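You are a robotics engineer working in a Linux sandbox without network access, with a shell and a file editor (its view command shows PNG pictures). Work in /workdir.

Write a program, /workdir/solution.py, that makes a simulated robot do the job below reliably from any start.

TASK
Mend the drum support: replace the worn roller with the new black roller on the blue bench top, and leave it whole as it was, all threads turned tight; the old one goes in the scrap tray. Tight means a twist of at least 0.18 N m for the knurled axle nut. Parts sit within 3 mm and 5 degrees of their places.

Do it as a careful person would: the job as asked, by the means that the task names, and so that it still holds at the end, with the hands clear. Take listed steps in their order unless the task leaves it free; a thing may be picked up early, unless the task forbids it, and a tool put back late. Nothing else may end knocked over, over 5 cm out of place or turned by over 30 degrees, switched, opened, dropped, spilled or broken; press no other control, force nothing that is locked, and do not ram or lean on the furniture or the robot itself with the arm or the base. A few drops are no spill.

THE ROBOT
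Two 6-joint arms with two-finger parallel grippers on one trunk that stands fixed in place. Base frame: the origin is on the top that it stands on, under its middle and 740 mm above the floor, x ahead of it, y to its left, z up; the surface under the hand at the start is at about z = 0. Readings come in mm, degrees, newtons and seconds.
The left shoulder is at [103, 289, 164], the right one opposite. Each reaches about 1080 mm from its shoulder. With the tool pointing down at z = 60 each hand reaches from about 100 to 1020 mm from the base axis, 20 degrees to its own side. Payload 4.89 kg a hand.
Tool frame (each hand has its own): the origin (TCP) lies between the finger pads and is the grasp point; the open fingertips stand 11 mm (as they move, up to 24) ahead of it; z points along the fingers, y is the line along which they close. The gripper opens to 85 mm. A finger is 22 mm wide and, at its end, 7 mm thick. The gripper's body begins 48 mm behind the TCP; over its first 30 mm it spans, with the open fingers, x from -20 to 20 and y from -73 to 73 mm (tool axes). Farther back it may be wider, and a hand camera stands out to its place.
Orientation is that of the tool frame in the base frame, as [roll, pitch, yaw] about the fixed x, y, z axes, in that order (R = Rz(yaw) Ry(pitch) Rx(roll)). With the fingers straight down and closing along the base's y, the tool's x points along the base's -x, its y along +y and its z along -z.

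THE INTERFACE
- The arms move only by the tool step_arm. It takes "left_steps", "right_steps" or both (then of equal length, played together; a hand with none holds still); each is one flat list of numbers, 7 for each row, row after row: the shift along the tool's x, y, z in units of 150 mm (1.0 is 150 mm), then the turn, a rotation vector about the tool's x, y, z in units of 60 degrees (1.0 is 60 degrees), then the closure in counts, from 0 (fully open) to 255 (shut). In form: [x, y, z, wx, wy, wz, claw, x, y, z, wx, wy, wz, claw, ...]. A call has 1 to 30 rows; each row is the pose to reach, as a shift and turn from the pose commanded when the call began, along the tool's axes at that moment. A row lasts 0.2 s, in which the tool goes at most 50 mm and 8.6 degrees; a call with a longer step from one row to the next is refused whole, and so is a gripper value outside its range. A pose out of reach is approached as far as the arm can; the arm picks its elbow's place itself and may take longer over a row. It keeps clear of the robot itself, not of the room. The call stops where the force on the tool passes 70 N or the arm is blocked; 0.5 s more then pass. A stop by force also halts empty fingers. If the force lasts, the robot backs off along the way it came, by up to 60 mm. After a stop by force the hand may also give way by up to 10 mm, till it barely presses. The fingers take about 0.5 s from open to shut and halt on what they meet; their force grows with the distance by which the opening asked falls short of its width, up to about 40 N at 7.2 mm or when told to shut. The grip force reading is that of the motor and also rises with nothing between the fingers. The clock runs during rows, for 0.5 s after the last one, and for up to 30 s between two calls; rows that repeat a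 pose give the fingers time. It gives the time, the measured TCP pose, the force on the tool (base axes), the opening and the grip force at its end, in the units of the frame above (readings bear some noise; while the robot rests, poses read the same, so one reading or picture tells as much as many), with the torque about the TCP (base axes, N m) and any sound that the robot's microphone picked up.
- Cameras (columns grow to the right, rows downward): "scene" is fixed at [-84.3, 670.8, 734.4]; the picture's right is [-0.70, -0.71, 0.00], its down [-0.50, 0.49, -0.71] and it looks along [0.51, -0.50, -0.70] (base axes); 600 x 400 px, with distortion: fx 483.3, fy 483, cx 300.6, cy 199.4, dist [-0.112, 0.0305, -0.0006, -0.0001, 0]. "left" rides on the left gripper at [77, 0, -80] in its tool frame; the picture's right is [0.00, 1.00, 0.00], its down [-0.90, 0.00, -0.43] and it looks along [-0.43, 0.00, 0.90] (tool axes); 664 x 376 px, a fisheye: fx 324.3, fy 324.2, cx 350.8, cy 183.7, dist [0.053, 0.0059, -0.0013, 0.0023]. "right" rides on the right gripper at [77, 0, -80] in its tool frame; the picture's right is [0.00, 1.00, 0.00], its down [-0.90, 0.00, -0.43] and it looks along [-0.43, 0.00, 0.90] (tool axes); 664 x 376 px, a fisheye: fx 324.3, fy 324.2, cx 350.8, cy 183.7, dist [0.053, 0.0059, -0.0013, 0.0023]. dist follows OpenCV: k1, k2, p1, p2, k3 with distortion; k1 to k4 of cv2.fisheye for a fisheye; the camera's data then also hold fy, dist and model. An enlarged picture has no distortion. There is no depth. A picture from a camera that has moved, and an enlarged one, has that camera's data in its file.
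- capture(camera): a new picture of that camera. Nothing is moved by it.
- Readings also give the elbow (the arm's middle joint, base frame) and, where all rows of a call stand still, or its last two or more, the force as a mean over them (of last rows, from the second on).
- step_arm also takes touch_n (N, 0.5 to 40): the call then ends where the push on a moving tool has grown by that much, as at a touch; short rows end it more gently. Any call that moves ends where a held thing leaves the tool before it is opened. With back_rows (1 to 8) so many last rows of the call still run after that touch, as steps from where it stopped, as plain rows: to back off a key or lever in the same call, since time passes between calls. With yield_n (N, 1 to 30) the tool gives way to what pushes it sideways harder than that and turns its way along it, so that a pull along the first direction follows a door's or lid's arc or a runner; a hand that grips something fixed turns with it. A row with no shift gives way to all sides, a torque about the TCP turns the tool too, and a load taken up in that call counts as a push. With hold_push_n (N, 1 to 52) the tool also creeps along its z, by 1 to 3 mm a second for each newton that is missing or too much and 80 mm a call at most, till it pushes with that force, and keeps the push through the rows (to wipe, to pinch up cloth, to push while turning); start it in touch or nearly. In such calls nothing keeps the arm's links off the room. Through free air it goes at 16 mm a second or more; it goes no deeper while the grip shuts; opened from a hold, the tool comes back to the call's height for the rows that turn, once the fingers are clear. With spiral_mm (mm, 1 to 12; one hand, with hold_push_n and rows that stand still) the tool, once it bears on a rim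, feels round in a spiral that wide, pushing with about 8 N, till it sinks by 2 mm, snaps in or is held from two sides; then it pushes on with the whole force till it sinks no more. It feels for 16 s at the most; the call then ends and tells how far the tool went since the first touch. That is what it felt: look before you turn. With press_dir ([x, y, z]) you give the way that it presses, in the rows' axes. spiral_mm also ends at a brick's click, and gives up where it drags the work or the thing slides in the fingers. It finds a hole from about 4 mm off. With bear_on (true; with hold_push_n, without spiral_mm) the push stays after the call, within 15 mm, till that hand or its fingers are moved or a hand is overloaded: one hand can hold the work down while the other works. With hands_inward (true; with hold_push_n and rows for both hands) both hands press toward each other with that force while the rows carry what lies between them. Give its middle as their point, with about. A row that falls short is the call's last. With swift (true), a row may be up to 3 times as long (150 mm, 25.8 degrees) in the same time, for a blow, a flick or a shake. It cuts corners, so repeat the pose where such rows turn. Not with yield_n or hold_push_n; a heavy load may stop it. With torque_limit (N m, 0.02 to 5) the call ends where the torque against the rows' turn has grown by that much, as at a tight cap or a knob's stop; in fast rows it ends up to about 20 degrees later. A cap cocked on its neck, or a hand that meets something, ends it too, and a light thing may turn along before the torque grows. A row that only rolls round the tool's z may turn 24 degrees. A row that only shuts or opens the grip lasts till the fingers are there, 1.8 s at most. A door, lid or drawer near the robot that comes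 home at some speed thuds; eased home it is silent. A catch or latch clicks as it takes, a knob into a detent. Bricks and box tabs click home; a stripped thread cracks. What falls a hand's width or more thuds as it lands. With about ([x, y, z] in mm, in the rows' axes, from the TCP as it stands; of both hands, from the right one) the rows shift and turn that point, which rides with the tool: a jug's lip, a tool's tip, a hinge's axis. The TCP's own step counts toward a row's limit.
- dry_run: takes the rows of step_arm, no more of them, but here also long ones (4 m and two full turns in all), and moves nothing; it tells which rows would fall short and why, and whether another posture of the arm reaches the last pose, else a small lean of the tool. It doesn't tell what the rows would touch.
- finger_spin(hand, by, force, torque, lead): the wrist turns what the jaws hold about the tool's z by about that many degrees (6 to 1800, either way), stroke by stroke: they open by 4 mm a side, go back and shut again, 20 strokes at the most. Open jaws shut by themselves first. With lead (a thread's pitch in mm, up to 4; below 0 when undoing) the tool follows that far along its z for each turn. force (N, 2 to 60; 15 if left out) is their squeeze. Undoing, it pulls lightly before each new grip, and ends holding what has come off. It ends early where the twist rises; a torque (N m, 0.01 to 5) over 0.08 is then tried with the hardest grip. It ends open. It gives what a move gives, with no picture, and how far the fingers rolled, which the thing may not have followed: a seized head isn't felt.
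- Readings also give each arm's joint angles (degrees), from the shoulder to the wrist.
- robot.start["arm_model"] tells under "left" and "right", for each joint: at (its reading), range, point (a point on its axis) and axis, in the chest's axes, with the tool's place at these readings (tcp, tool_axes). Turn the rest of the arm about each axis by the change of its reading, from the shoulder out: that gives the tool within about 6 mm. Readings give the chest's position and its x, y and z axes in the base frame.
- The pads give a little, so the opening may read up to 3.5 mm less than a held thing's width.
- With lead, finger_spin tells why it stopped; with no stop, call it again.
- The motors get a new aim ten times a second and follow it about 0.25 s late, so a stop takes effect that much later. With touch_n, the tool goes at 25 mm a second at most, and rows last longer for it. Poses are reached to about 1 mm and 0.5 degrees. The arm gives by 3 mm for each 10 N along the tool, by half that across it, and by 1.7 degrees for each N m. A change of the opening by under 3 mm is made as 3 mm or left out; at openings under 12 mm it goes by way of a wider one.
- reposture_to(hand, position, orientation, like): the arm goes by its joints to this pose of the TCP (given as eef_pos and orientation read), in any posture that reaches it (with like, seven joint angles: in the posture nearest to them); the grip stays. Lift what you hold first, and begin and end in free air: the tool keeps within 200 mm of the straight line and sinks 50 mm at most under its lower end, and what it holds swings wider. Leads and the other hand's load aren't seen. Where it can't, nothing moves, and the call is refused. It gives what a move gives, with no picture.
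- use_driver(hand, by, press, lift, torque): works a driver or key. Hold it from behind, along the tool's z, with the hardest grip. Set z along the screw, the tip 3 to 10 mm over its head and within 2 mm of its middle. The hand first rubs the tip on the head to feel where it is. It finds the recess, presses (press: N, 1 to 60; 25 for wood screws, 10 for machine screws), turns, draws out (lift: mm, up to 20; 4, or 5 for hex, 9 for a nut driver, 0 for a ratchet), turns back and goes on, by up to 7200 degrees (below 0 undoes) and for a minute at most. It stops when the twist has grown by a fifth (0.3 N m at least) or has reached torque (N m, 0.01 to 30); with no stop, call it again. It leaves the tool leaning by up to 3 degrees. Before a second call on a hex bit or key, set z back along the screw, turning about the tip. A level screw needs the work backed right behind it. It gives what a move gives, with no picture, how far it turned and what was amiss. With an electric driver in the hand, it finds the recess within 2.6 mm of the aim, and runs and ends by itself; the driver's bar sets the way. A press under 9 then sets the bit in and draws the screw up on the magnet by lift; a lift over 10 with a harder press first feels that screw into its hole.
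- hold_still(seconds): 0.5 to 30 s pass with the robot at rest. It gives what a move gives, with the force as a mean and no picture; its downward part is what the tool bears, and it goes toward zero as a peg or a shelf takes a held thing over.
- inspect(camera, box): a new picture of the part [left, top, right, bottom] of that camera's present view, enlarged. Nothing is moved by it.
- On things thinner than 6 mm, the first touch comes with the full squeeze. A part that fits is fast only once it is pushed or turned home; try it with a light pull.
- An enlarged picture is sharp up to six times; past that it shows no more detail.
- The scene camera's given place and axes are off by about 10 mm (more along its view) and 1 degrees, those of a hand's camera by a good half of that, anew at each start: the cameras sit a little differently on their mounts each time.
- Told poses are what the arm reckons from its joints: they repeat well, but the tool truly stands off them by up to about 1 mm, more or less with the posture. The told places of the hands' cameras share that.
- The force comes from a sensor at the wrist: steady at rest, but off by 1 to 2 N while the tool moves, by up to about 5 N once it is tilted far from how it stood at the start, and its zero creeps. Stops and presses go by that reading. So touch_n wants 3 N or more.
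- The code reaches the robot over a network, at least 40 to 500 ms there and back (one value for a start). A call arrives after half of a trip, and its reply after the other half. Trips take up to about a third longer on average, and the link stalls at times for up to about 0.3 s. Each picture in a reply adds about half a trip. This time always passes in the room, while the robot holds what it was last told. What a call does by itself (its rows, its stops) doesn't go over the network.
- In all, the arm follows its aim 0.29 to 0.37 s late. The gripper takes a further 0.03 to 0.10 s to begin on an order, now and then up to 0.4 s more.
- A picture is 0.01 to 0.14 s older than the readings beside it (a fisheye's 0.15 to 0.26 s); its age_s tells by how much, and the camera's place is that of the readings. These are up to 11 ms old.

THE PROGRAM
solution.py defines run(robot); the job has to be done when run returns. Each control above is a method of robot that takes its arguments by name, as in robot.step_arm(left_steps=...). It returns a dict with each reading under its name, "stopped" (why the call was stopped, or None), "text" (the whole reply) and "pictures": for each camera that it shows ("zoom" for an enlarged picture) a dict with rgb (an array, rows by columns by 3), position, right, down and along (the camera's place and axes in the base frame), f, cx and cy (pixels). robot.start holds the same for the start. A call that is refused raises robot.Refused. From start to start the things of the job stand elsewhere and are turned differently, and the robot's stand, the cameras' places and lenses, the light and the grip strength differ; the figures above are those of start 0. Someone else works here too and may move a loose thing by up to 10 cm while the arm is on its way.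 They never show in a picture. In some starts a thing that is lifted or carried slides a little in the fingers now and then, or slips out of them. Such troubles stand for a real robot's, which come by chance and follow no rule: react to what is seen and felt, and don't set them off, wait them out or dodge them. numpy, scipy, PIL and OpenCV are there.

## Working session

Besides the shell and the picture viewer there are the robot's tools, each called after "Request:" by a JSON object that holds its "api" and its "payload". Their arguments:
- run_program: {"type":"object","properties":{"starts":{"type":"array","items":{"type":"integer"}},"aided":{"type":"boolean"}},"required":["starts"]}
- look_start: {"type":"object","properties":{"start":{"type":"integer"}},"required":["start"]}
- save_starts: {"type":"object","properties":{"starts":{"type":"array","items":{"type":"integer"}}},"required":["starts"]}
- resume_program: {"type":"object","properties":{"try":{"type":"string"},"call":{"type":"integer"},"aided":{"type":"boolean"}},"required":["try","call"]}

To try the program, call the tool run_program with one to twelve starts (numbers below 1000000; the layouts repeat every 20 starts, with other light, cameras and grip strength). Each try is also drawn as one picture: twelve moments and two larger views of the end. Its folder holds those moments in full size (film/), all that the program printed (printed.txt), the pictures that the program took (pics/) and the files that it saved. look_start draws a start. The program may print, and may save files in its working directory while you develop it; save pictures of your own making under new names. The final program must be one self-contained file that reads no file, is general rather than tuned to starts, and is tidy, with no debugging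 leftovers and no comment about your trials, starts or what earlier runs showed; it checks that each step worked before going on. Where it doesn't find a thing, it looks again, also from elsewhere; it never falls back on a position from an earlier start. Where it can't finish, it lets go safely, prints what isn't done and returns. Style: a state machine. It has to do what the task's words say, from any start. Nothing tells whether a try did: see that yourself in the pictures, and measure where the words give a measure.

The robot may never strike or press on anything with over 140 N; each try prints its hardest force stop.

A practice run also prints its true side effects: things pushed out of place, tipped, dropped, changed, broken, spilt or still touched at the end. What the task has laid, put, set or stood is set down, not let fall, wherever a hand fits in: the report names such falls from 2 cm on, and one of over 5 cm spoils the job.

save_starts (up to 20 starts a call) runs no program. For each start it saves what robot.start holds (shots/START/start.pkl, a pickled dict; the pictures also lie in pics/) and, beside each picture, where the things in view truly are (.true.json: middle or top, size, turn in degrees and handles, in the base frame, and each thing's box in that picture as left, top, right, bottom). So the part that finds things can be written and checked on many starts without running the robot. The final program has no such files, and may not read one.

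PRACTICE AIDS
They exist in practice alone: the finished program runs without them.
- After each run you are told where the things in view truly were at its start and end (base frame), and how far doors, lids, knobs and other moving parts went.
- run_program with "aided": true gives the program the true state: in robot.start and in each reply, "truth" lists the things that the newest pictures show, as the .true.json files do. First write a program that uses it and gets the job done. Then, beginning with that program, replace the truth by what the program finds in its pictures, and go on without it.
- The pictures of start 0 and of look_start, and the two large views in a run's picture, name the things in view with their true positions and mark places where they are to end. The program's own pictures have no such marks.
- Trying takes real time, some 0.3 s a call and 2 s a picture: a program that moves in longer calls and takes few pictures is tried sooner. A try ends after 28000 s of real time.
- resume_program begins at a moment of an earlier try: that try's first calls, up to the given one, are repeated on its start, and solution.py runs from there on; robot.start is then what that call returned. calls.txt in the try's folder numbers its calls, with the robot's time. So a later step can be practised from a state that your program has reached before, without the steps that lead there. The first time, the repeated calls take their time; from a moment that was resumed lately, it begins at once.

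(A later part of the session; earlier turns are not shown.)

Request:
{"api": "run_program", "payload": {"starts": [154,155,156,157,158,159,160,161,162,163]}}

```text
start 154: the program ran to its end; ended at 483 s after 302 calls; force stops 0; side effects: none; picture: runs/039_start154/film.png
truly, at the start (base frame, mm): black roller middle [393.0, 227.0, 13.0], turned -32.0 degrees; keeper ring middle [252.0, 100.0, 48.0], turned -90.0 degrees; black roller middle [252.0, -60.0, 29.0], turned -90.0 degrees; keeper ring middle [252.0, -60.0, 48.0], turned -90.0 degrees; knurled axle nut middle [252.0, 100.0, 60.0], turned -90.0 degrees; fluff cap middle [252.0, 100.0, 79.0], turned -90.0 degrees; knurled axle nut middle [252.0, -60.0, 60.0], turned -90.0 degrees; fluff cap middle [252.0, -60.0, 79.0], turned -90.0 degrees; worn roller middle [252.0, 100.0, 29.0], turned -90.0 degrees; drum scrap top [183.0, -255.0, 4.0], turned -71.0 degrees; leaflet middle [490.0, -90.0, 133.0], turned -79.0 degrees; scrap tray middle [183.0, -255.0, 14.0], turned -71.0 degrees; drum support bracket middle [254.0, 20.0, 40.0], turned -90.0 degrees
truly, at the end (base frame, mm): black roller middle [251.0, 100.0, 29.0], turned -33.0 degrees; keeper ring middle [251.0, 100.0, 48.0], turned -90.0 degrees; black roller middle [252.0, -59.0, 29.0], turned -90.0 degrees; keeper ring middle [252.0, -59.0, 48.0], turned -90.0 degrees; knurled axle nut middle [251.0, 101.0, 60.0], turned -113.0 degrees; fluff cap middle [251.0, 101.0, 79.0], turned -90.0 degrees; knurled axle nut middle [252.0, -59.0, 60.0], turned -107.0 degrees; fluff cap middle [252.0, -59.0, 79.0], turned -90.0 degrees; worn roller middle [183.0, -252.0, 17.0], turned -104.0 degrees; drum scrap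 top [183.0, -255.0, 4.0], turned -71.0 degrees; drum support bracket middle [253.0, 21.0, 40.0], turned -90.0 degrees; leaflet middle [490.0, -90.0, 133.0], turned -79.0 degrees; scrap tray middle [183.0, -255.0, 14.0], turned -71.0 degrees
knurled nut: the fingers did not find it.
The drum support is mended.

start 155: the program ran to its end; ended at 472 s after 294 calls; force stops 0; side effects: none; picture: runs/039_start155/film.png
truly, at the start (base frame, mm): black roller middle [328.0, 270.0, 13.0], turned 74.0 degrees; keeper ring middle [302.0, 150.0, 48.0], turned -90.0 degrees; black roller middle [302.0, -10.0, 29.0], turned -90.0 degrees; keeper ring middle [302.0, -10.0, 48.0], turned -90.0 degrees; knurled axle nut middle [302.0, 150.0, 60.0], turned -90.0 degrees; fluff cap middle [302.0, 150.0, 79.0], turned -90.0 degrees; knurled axle nut middle [302.0, -10.0, 60.0], turned -90.0 degrees; fluff cap middle [302.0, -10.0, 79.0], turned -90.0 degrees; worn roller middle [302.0, 150.0, 29.0], turned -90.0 degrees; drum scrap top [343.0, -185.0, 4.0], turned -66.0 degrees; leaflet middle [584.0, 193.0, 133.0], turned -87.0 degrees; scrap tray middle [343.0, -185.0, 14.0], turned -66.0 degrees
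truly, at the end (base frame, mm): black roller middle [302.0, 150.0, 29.0], turned 104.0 degrees; keeper ring middle [302.0, 151.0, 48.0], turned -76.0 degrees; black roller middle [302.0, -9.0, 29.0], turned -90.0 degrees; keeper ring middle [302.0, -9.0, 48.0], turned -90.0 degrees; knurled axle nut middle [302.0, 151.0, 60.0], turned -97.0 degrees; fluff cap middle [302.0, 151.0, 79.0], turned -90.0 degrees; knurled axle nut middle [302.0, -9.0, 60.0], turned -110.0 degrees; fluff cap middle [302.0, -9.0, 79.0], turned -90.0 degrees; worn roller middle [343.0, -185.0, 17.0], turned -90.0 degrees; drum scrap top [343.0, -185.0, 4.0], turned -66.0 degrees; drum support bracket middle [304.0, 71.0, 40.0], turned -90.0 degrees; leaflet middle [584.0, 193.0, 133.0], turned -87.0 degrees; scrap tray middle [343.0, -185.0, 14.0], turned -66.0 degrees
keeper ring: it slipped out of the fingers.
The drum support is mended.

start 156: the program ran to its end; ended at 461 s after 260 calls; force stops 0; side effects: none; picture: runs/039_start156/film.png
truly, at the start (base frame, mm): black roller middle [328.0, 322.0, 13.0], turned 2.0 degrees; keeper ring middle [352.0, 150.0, 48.0], turned -90.0 degrees; black roller middle [352.0, -10.0, 29.0], turned -90.0 degrees; keeper ring middle [352.0, -10.0, 48.0], turned -90.0 degrees; knurled axle nut middle [352.0, 150.0, 60.0], turned -90.0 degrees; fluff cap middle [352.0, 150.0, 79.0], turned -90.0 degrees; knurled axle nut middle [352.0, -10.0, 60.0], turned -90.0 degrees; fluff cap middle [352.0, -10.0, 79.0], turned -90.0 degrees; worn roller middle [352.0, 150.0, 29.0], turned -90.0 degrees; drum scrap top [379.0, -173.0, 4.0], turned -68.0 degrees; leaflet middle [616.0, 38.0, 133.0], turned -89.0 degrees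; scrap tray middle [379.0, -173.0, 14.0], turned -68.0 degrees; drum support bracket middle [354.0, 70.0, 40.0], turned -90.0 degrees
truly, at the end (base frame, mm): black roller middle [351.0, 151.0, 29.0], turned 2.0 degrees; keeper ring middle [351.0, 151.0, 48.0], turned -90.0 degrees; black roller middle [352.0, -9.0, 29.0], turned -90.0 degrees; keeper ring middle [352.0, -9.0, 48.0], turned -90.0 degrees; knurled axle nut middle [351.0, 151.0, 60.0], turned -98.0 degrees; fluff cap middle [351.0, 151.0, 79.0], turned -83.0 degrees; knurled axle nut middle [352.0, -9.0, 60.0], turned -105.0 degrees; fluff cap middle [352.0, -9.0, 79.0], turned -90.0 degrees; worn roller middle [377.0, -172.0, 17.0], turned -90.0 degrees; drum scrap top [379.0, -172.0, 4.0], turned -68.0 degrees; drum support bracket middle [353.0, 71.0, 40.0], turned -90.0 degrees; leaflet middle [616.0, 38.0, 133.0], turned -89.0 degrees; scrap tray middle [379.0, -172.0, 14.0], turned -68.0 degrees
The drum support is mended.

start 157: the program ran to its end; ended at 518 s after 279 calls; force stops 0; side effects: none; picture: runs/039_start157/film.png
truly, at the start (base frame, mm): black roller middle [208.0, 195.0, 13.0], turned 101.0 degrees; keeper ring middle [352.0, 50.0, 48.0], turned -90.0 degrees; black roller middle [352.0, -110.0, 29.0], turned -90.0 degrees; keeper ring middle [352.0, -110.0, 48.0], turned -90.0 degrees; knurled axle nut middle [352.0, 50.0, 60.0], turned -90.0 degrees; fluff cap middle [352.0, 50.0, 79.0], turned -90.0 degrees; knurled axle nut middle [352.0, -110.0, 60.0], turned -90.0 degrees; fluff cap middle [352.0, -110.0, 79.0], turned -90.0 degrees; worn roller middle [352.0, 50.0, 29.0], turned -90.0 degrees; drum scrap top [262.0, -327.0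, 4.0], turned -90.0 degrees; leaflet middle [570.0, -51.0, 133.0], turned -83.0 degrees; drum support bracket middle [354.0, -30.0, 40.0], turned -90.0 degrees
truly, at the end (base frame, mm): black roller middle [352.0, 50.0, 29.0], turned 102.0 degrees; keeper ring middle [352.0, 50.0, 48.0], turned -90.0 degrees; black roller middle [352.0, -109.0, 29.0], turned -90.0 degrees; keeper ring middle [352.0, -109.0, 48.0], turned -90.0 degrees; knurled axle nut middle [352.0, 51.0, 60.0], turned -94.0 degrees; fluff cap middle [352.0, 51.0, 79.0], turned -90.0 degrees; knurled axle nut middle [352.0, -109.0, 60.0], turned -111.0 degrees; fluff cap middle [352.0, -109.0, 79.0], turned -90.0 degrees; worn roller middle [260.0, -320.0, 17.0], turned -90.0 degrees; drum scrap top [262.0, -327.0, 4.0], turned -90.0 degrees; drum support bracket middle [354.0, -29.0, 40.0], turned -90.0 degrees; leaflet middle [570.0, -51.0, 133.0], turned -83.0 degrees
The drum support is mended.

start 158: the program ran to its end; ended at 445 s after 274 calls; force stops 0; side effects: none; picture: runs/039_start158/film.png
truly, at the start (base frame, mm): black roller middle [246.0, 104.0, 13.0], turned 105.0 degrees; keeper ring middle [352.0, 100.0, 48.0], turned -90.0 degrees; black roller middle [352.0, -60.0, 29.0], turned -90.0 degrees; keeper ring middle [352.0, -60.0, 48.0], turned -90.0 degrees; knurled axle nut middle [352.0, 100.0, 60.0], turned -90.0 degrees; fluff cap middle [352.0, 100.0, 79.0], turned -90.0 degrees; knurled axle nut middle [352.0, -60.0, 60.0], turned -90.0 degrees; fluff cap middle [352.0, -60.0, 79.0], turned -90.0 degrees; worn roller middle [352.0, 100.0, 29.0], turned -90.0 degrees; drum scrap top [248.0, -243.0, 4.0], turned -95.0 degrees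; leaflet middle [541.0, 57.0, 133.0], turned -87.0 degrees; drum support bracket middle [354.0, 20.0, 40.0], turned -90.0 degrees
truly, at the end (base frame, mm): black roller middle [352.0, 100.0, 29.0], turned 104.0 degrees; keeper ring middle [352.0, 100.0, 48.0], turned -90.0 degrees; black roller middle [352.0, -59.0, 29.0], turned -90.0 degrees; keeper ring middle [352.0, -60.0, 48.0], turned -90.0 degrees; knurled axle nut middle [352.0, 100.0, 60.0], turned -99.0 degrees; fluff cap middle [352.0, 100.0, 79.0], turned -90.0 degrees; knurled axle nut middle [352.0, -60.0, 60.0], turned -108.0 degrees; fluff cap middle [352.0, -60.0, 79.0], turned -90.0 degrees; worn roller middle [246.0, -240.0, 17.0], turned -89.0 degrees; drum scrap top [248.0, -243.0, 4.0], turned -95.0 degrees; leaflet middle [541.0, 57.0, 133.0], turned -87.0 degrees; drum support bracket middle [354.0, 20.0, 40.0], turned -90.0 degrees; scrap tray middle [248.0, -243.0, 14.0], turned -95.0 degrees
The drum support is mended.

start 159: the program ran to its end; ended at 618 s after 307 calls; force stops 0; side effects: none; picture: runs/039_start159/film.png
truly, at the start (base frame, mm): black roller middle [92.0, 241.0, 13.0], turned 144.0 degrees; keeper ring middle [252.0, 150.0, 48.0], turned -90.0 degrees; black roller middle [252.0, -10.0, 29.0], turned -90.0 degrees; keeper ring middle [252.0, -10.0, 48.0], turned -90.0 degrees; knurled axle nut middle [252.0, 150.0, 60.0], turned -90.0 degrees; fluff cap middle [252.0, 150.0, 79.0], turned -90.0 degrees; knurled axle nut middle [252.0, -10.0, 60.0], turned -90.0 degrees; fluff cap middle [252.0, -10.0, 79.0], turned -90.0 degrees; worn roller middle [252.0, 150.0, 29.0], turned -90.0 degrees; drum scrap top [157.0,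 -197.0, 4.0], turned -95.0 degrees; leaflet middle [494.0, -64.0, 133.0], turned -84.0 degrees; drum support bracket middle [254.0, 70.0, 40.0], turned -90.0 degrees
truly, at the end (base frame, mm): black roller middle [252.0, 151.0, 29.0], turned -170.0 degrees; keeper ring middle [251.0, 151.0, 48.0], turned -89.0 degrees; black roller middle [251.0, -9.0, 29.0], turned -90.0 degrees; keeper ring middle [251.0, -9.0, 48.0], turned -90.0 degrees; knurled axle nut middle [251.0, 151.0, 60.0], turned -95.0 degrees; fluff cap middle [251.0, 151.0, 79.0], turned -90.0 degrees; knurled axle nut middle [251.0, -9.0, 60.0], turned -107.0 degrees; fluff cap middle [251.0, -9.0, 79.0], turned -90.0 degrees; worn roller middle [157.0, -193.0, 17.0], turned -89.0 degrees; drum scrap top [157.0, -197.0, 4.0], turned -95.0 degrees; drum support bracket middle [253.0, 71.0, 40.0], turned -90.0 degrees; leaflet middle [494.0, -64.0, 133.0], turned -84.0 degrees; scrap tray middle [157.0, -197.0, 14.0], turned -95.0 degrees
The drum support is mended.

start 160: the program ran to its end; ended at 615 s after 332 calls; force stops 0; side effects: none; picture: runs/039_start160/film.png
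truly, at the start (base frame, mm): black roller middle [327.0, 314.0, 13.0], turned -157.0 degrees; keeper ring middle [252.0, 150.0, 48.0], turned -90.0 degrees; black roller middle [252.0, -10.0, 29.0], turned -90.0 degrees; keeper ring middle [252.0, -10.0, 48.0], turned -90.0 degrees; knurled axle nut middle [252.0, 150.0, 60.0], turned -90.0 degrees; fluff cap middle [252.0, 150.0, 79.0], turned -90.0 degrees; knurled axle nut middle [252.0, -10.0, 60.0], turned -90.0 degrees; fluff cap middle [252.0, -10.0, 79.0], turned -90.0 degrees; worn roller middle [252.0, 150.0, 29.0], turned -90.0 degrees; drum scrap top [158.0, -222.0, 4.0], turned -60.0 degrees; leaflet middle [510.0, 182.0, 133.0], turned -89.0 degrees
truly, at the end (base frame, mm): black roller middle [251.0, 150.0, 29.0], turned -157.0 degrees; keeper ring middle [251.0, 150.0, 48.0], turned -89.0 degrees; black roller middle [252.0, -9.0, 29.0], turned -90.0 degrees; keeper ring middle [252.0, -9.0, 48.0], turned -90.0 degrees; knurled axle nut middle [251.0, 151.0, 60.0], turned -126.0 degrees; fluff cap middle [251.0, 151.0, 79.0], turned -150.0 degrees; knurled axle nut middle [252.0, -9.0, 60.0], turned -109.0 degrees; fluff cap middle [252.0, -9.0, 79.0], turned -90.0 degrees; worn roller middle [160.0, -220.0, 17.0], turned 135.0 degrees; drum scrap top [158.0, -222.0, 4.0], turned -60.0 degrees; drum support bracket middle [253.0, 71.0, 40.0], turned -90.0 degrees; leaflet middle [510.0, 182.0, 133.0], turned -89.0 degrees
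fluff cap: the fingers did not find it.
The drum support is mended.

start 161: the program ran to its end; ended at 496 s after 292 calls; force stops 0; side effects: none; picture: runs/039_start161/film.png
truly, at the start (base frame, mm): black roller middle [228.0, 384.0, 13.0], turned -165.0 degrees; keeper ring middle [252.0, 150.0, 48.0], turned -90.0 degrees; black roller middle [252.0, -10.0, 29.0], turned -90.0 degrees; keeper ring middle [252.0, -10.0, 48.0], turned -90.0 degrees; knurled axle nut middle [252.0, 150.0, 60.0], turned -90.0 degrees; fluff cap middle [252.0, 150.0, 79.0], turned -90.0 degrees; knurled axle nut middle [252.0, -10.0, 60.0], turned -90.0 degrees; fluff cap middle [252.0, -10.0, 79.0], turned -90.0 degrees; worn roller middle [252.0, 150.0, 29.0], turned -90.0 degrees; drum scrap top [349.0, -212.0, 4.0], turned -62.0 degrees; leaflet middle [456.0, 131.0, 133.0], turned -75.0 degrees; scrap tray middle [349.0, -212.0, 14.0], turned -62.0 degrees; drum support bracket middle [254.0, 70.0, 40.0], turned -90.0 degrees
truly, at the end (base frame, mm): black roller middle [252.0, 150.0, 29.0], turned -167.0 degrees; keeper ring middle [252.0, 150.0, 48.0], turned -90.0 degrees; black roller middle [252.0, -10.0, 29.0], turned -90.0 degrees; keeper ring middle [252.0, -10.0, 48.0], turned -90.0 degrees; knurled axle nut middle [252.0, 150.0, 60.0], turned -99.0 degrees; fluff cap middle [252.0, 150.0, 79.0], turned -85.0 degrees; knurled axle nut middle [252.0, -10.0, 60.0], turned -109.0 degrees; fluff cap middle [252.0, -10.0, 79.0], turned -90.0 degrees; worn roller middle [346.0, -211.0, 17.0], turned -89.0 degrees; drum scrap top [349.0, -212.0, 4.0], turned -62.0 degrees; drum support bracket middle [254.0, 70.0, 40.0], turned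 -90.0 degrees; leaflet middle [456.0, 131.0, 133.0], turned -75.0 degrees; scrap tray middle [349.0, -212.0, 14.0], turned -62.0 degrees
The drum support is mended.

start 162: the program ran to its end; ended at 484 s after 280 calls; force stops 0; side effects: none; picture: runs/039_start162/film.png
truly, at the start (base frame, mm): black roller middle [370.0, 249.0, 13.0], turned 89.0 degrees; keeper ring middle [352.0, 50.0, 48.0], turned -90.0 degrees; black roller middle [352.0, -110.0, 29.0], turned -90.0 degrees; keeper ring middle [352.0, -110.0, 48.0], turned -90.0 degrees; knurled axle nut middle [352.0, 50.0, 60.0], turned -90.0 degrees; fluff cap middle [352.0, 50.0, 79.0], turned -90.0 degrees; knurled axle nut middle [352.0, -110.0, 60.0], turned -90.0 degrees; fluff cap middle [352.0, -110.0, 79.0], turned -90.0 degrees; worn roller middle [352.0, 50.0, 29.0], turned -90.0 degrees; drum scrap top [226.0, -297.0, 4.0], turned -94.0 degrees; leaflet middle [596.0, -108.0, 133.0], turned -89.0 degrees; drum support bracket middle [354.0, -30.0, 40.0], turned -90.0 degrees
truly, at the end (base frame, mm): black roller middle [351.0, 50.0, 29.0], turned 89.0 degrees; keeper ring middle [351.0, 50.0, 48.0], turned -89.0 degrees; black roller middle [352.0, -109.0, 29.0], turned -90.0 degrees; keeper ring middle [352.0, -109.0, 48.0], turned -90.0 degrees; knurled axle nut middle [351.0, 51.0, 60.0], turned -95.0 degrees; fluff cap middle [351.0, 51.0, 79.0], turned -90.0 degrees; knurled axle nut middle [352.0, -109.0, 60.0], turned -110.0 degrees; fluff cap middle [352.0, -109.0, 79.0], turned -90.0 degrees; worn roller middle [226.0, -292.0, 17.0], turned -90.0 degrees; drum scrap top [226.0, -297.0, 4.0], turned -94.0 degrees; drum support bracket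 middle [353.0, -29.0, 40.0], turned -90.0 degrees; leaflet middle [596.0, -108.0, 133.0], turned -89.0 degrees; scrap tray middle [226.0, -297.0, 14.0], turned -94.0 degrees
The drum support is mended.

start 163: the program ran to its end; ended at 509 s after 302 calls; force stops 0; side effects: none; picture: runs/039_start163/film.png
truly, at the start (base frame, mm): black roller middle [172.0, 27.0, 13.0], turned 10.0 degrees; keeper ring middle [302.0, 50.0, 48.0], turned -90.0 degrees; black roller middle [302.0, -110.0, 29.0], turned -90.0 degrees; keeper ring middle [302.0, -110.0, 48.0], turned -90.0 degrees; knurled axle nut middle [302.0, 50.0, 60.0], turned -90.0 degrees; fluff cap middle [302.0, 50.0, 79.0], turned -90.0 degrees; knurled axle nut middle [302.0, -110.0, 60.0], turned -90.0 degrees; fluff cap middle [302.0, -110.0, 79.0], turned -90.0 degrees; worn roller middle [302.0, 50.0, 29.0], turned -90.0 degrees; drum scrap top [433.0, -287.0, 4.0], turned -64.0 degrees; leaflet middle [473.0, 71.0, 133.0], turned -92.0 degrees; scrap tray middle [433.0, -287.0, 14.0], turned -64.0 degrees; drum support bracket middle [304.0, -30.0, 40.0], turned -90.0 degrees
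truly, at the end (base frame, mm): black roller middle [301.0, 50.0, 29.0], turned 10.0 degrees; keeper ring middle [301.0, 50.0, 48.0], turned -89.0 degrees; black roller middle [302.0, -110.0, 29.0], turned -90.0 degrees; keeper ring middle [302.0, -110.0, 48.0], turned -90.0 degrees; knurled axle nut middle [301.0, 50.0, 60.0], turned -96.0 degrees; fluff cap middle [301.0, 50.0, 79.0], turned -85.0 degrees; knurled axle nut middle [302.0, -110.0, 60.0], turned -110.0 degrees; fluff cap middle [302.0, -110.0, 79.0], turned -90.0 degrees; worn roller middle [431.0, -284.0, 17.0], turned -84.0 degrees; drum scrap top [433.0, -287.0, 4.0], turned -64.0 degrees; leaflet middle [473.0, 71.0, 133.0], turned -92.0 degrees; drum support bracket middle [303.0, -30.0, 40.0], turned -90.0 degrees; scrap tray middle [433.0, -287.0, 14.0], turned -64.0 degrees
fluff cap: the fingers did not find it.
The drum support is mended.
```

View /workdir/runs/039_start160/film.png

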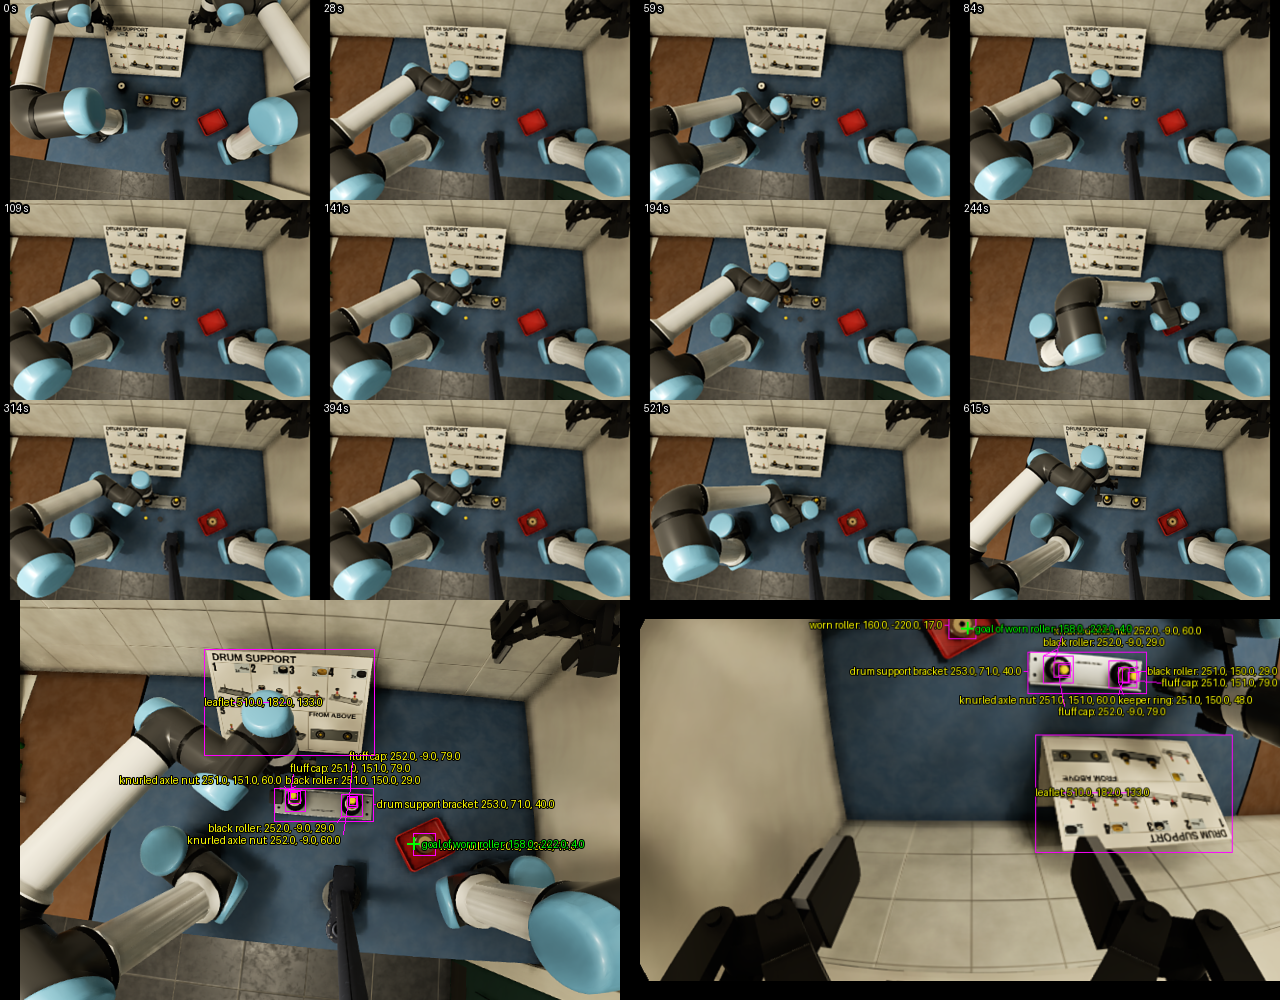

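View /workdir/runs/039_start159/film.png

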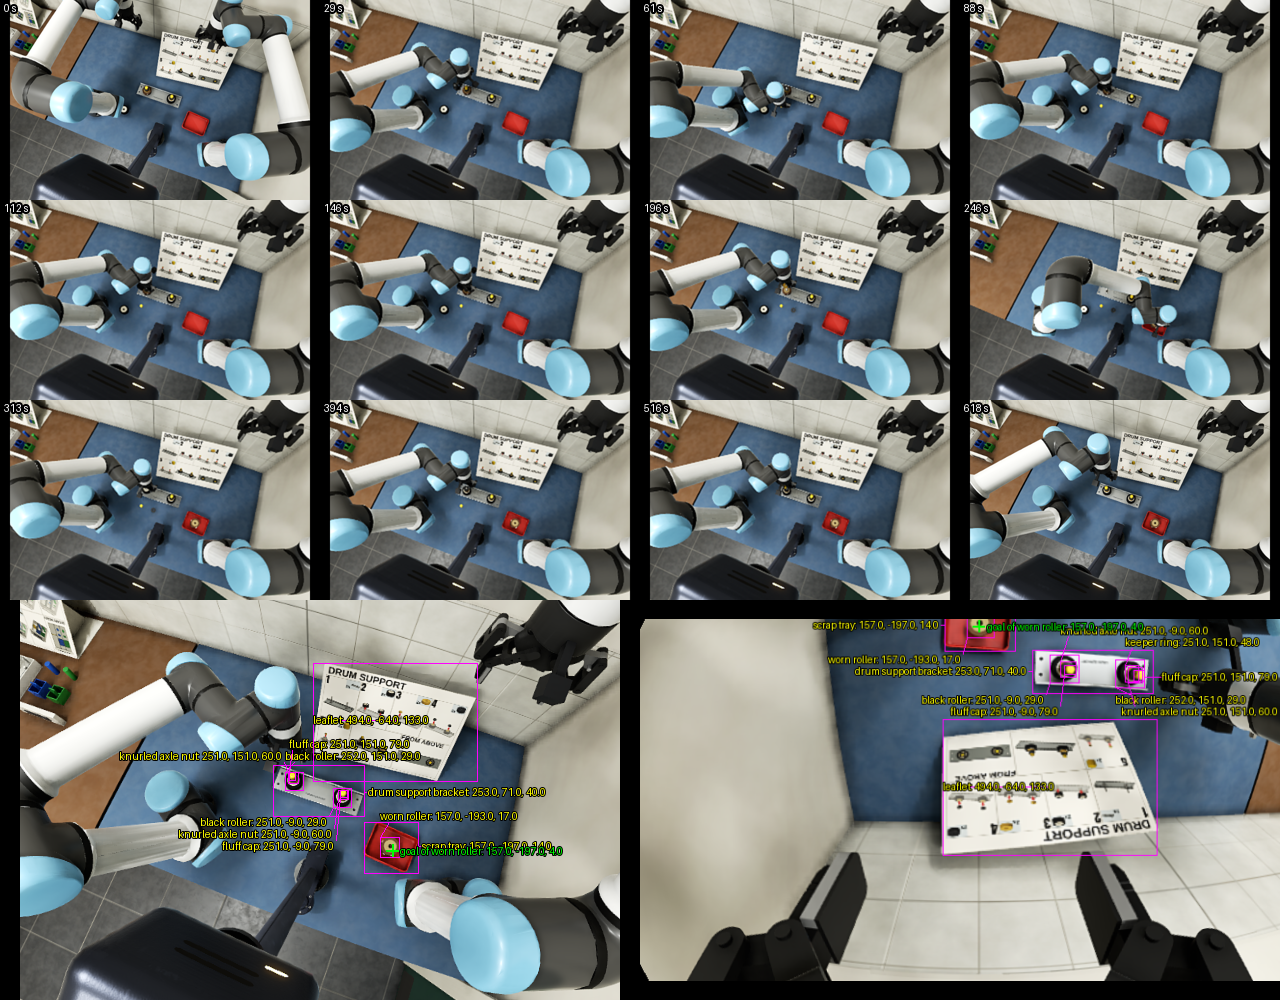

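```bash
cd /workdir; cmp solution.py runs/039_start163/solution.py && cmp solution.py runs/035_start144/solution.py && echo "same as tested"; grep -n "^import\|^from" solution.py; grep -nc "dbg\|truth\|pickle\|imread\|imwrite" solution.py; cat runs/035_*/printed.txt runs/039_*/printed.txt | sort | uniq -c
```

```text
same as tested
6:import contextlib
7:import itertools
8:import math
9:from collections import Counter, namedtuple
10:from functools import cached_property
12:import cv2
13:import numpy as np
14:from scipy.spatial.transform import Rotation
0
     20 The drum support is mended.
      2 fluff cap: the fingers did not find it.
      2 keeper ring: it slipped out of the fingers.
      1 keeper ring: the fingers did not find it.
      2 knurled nut: the fingers did not find it.
      1 new roller: it slipped out of the fingers.
```

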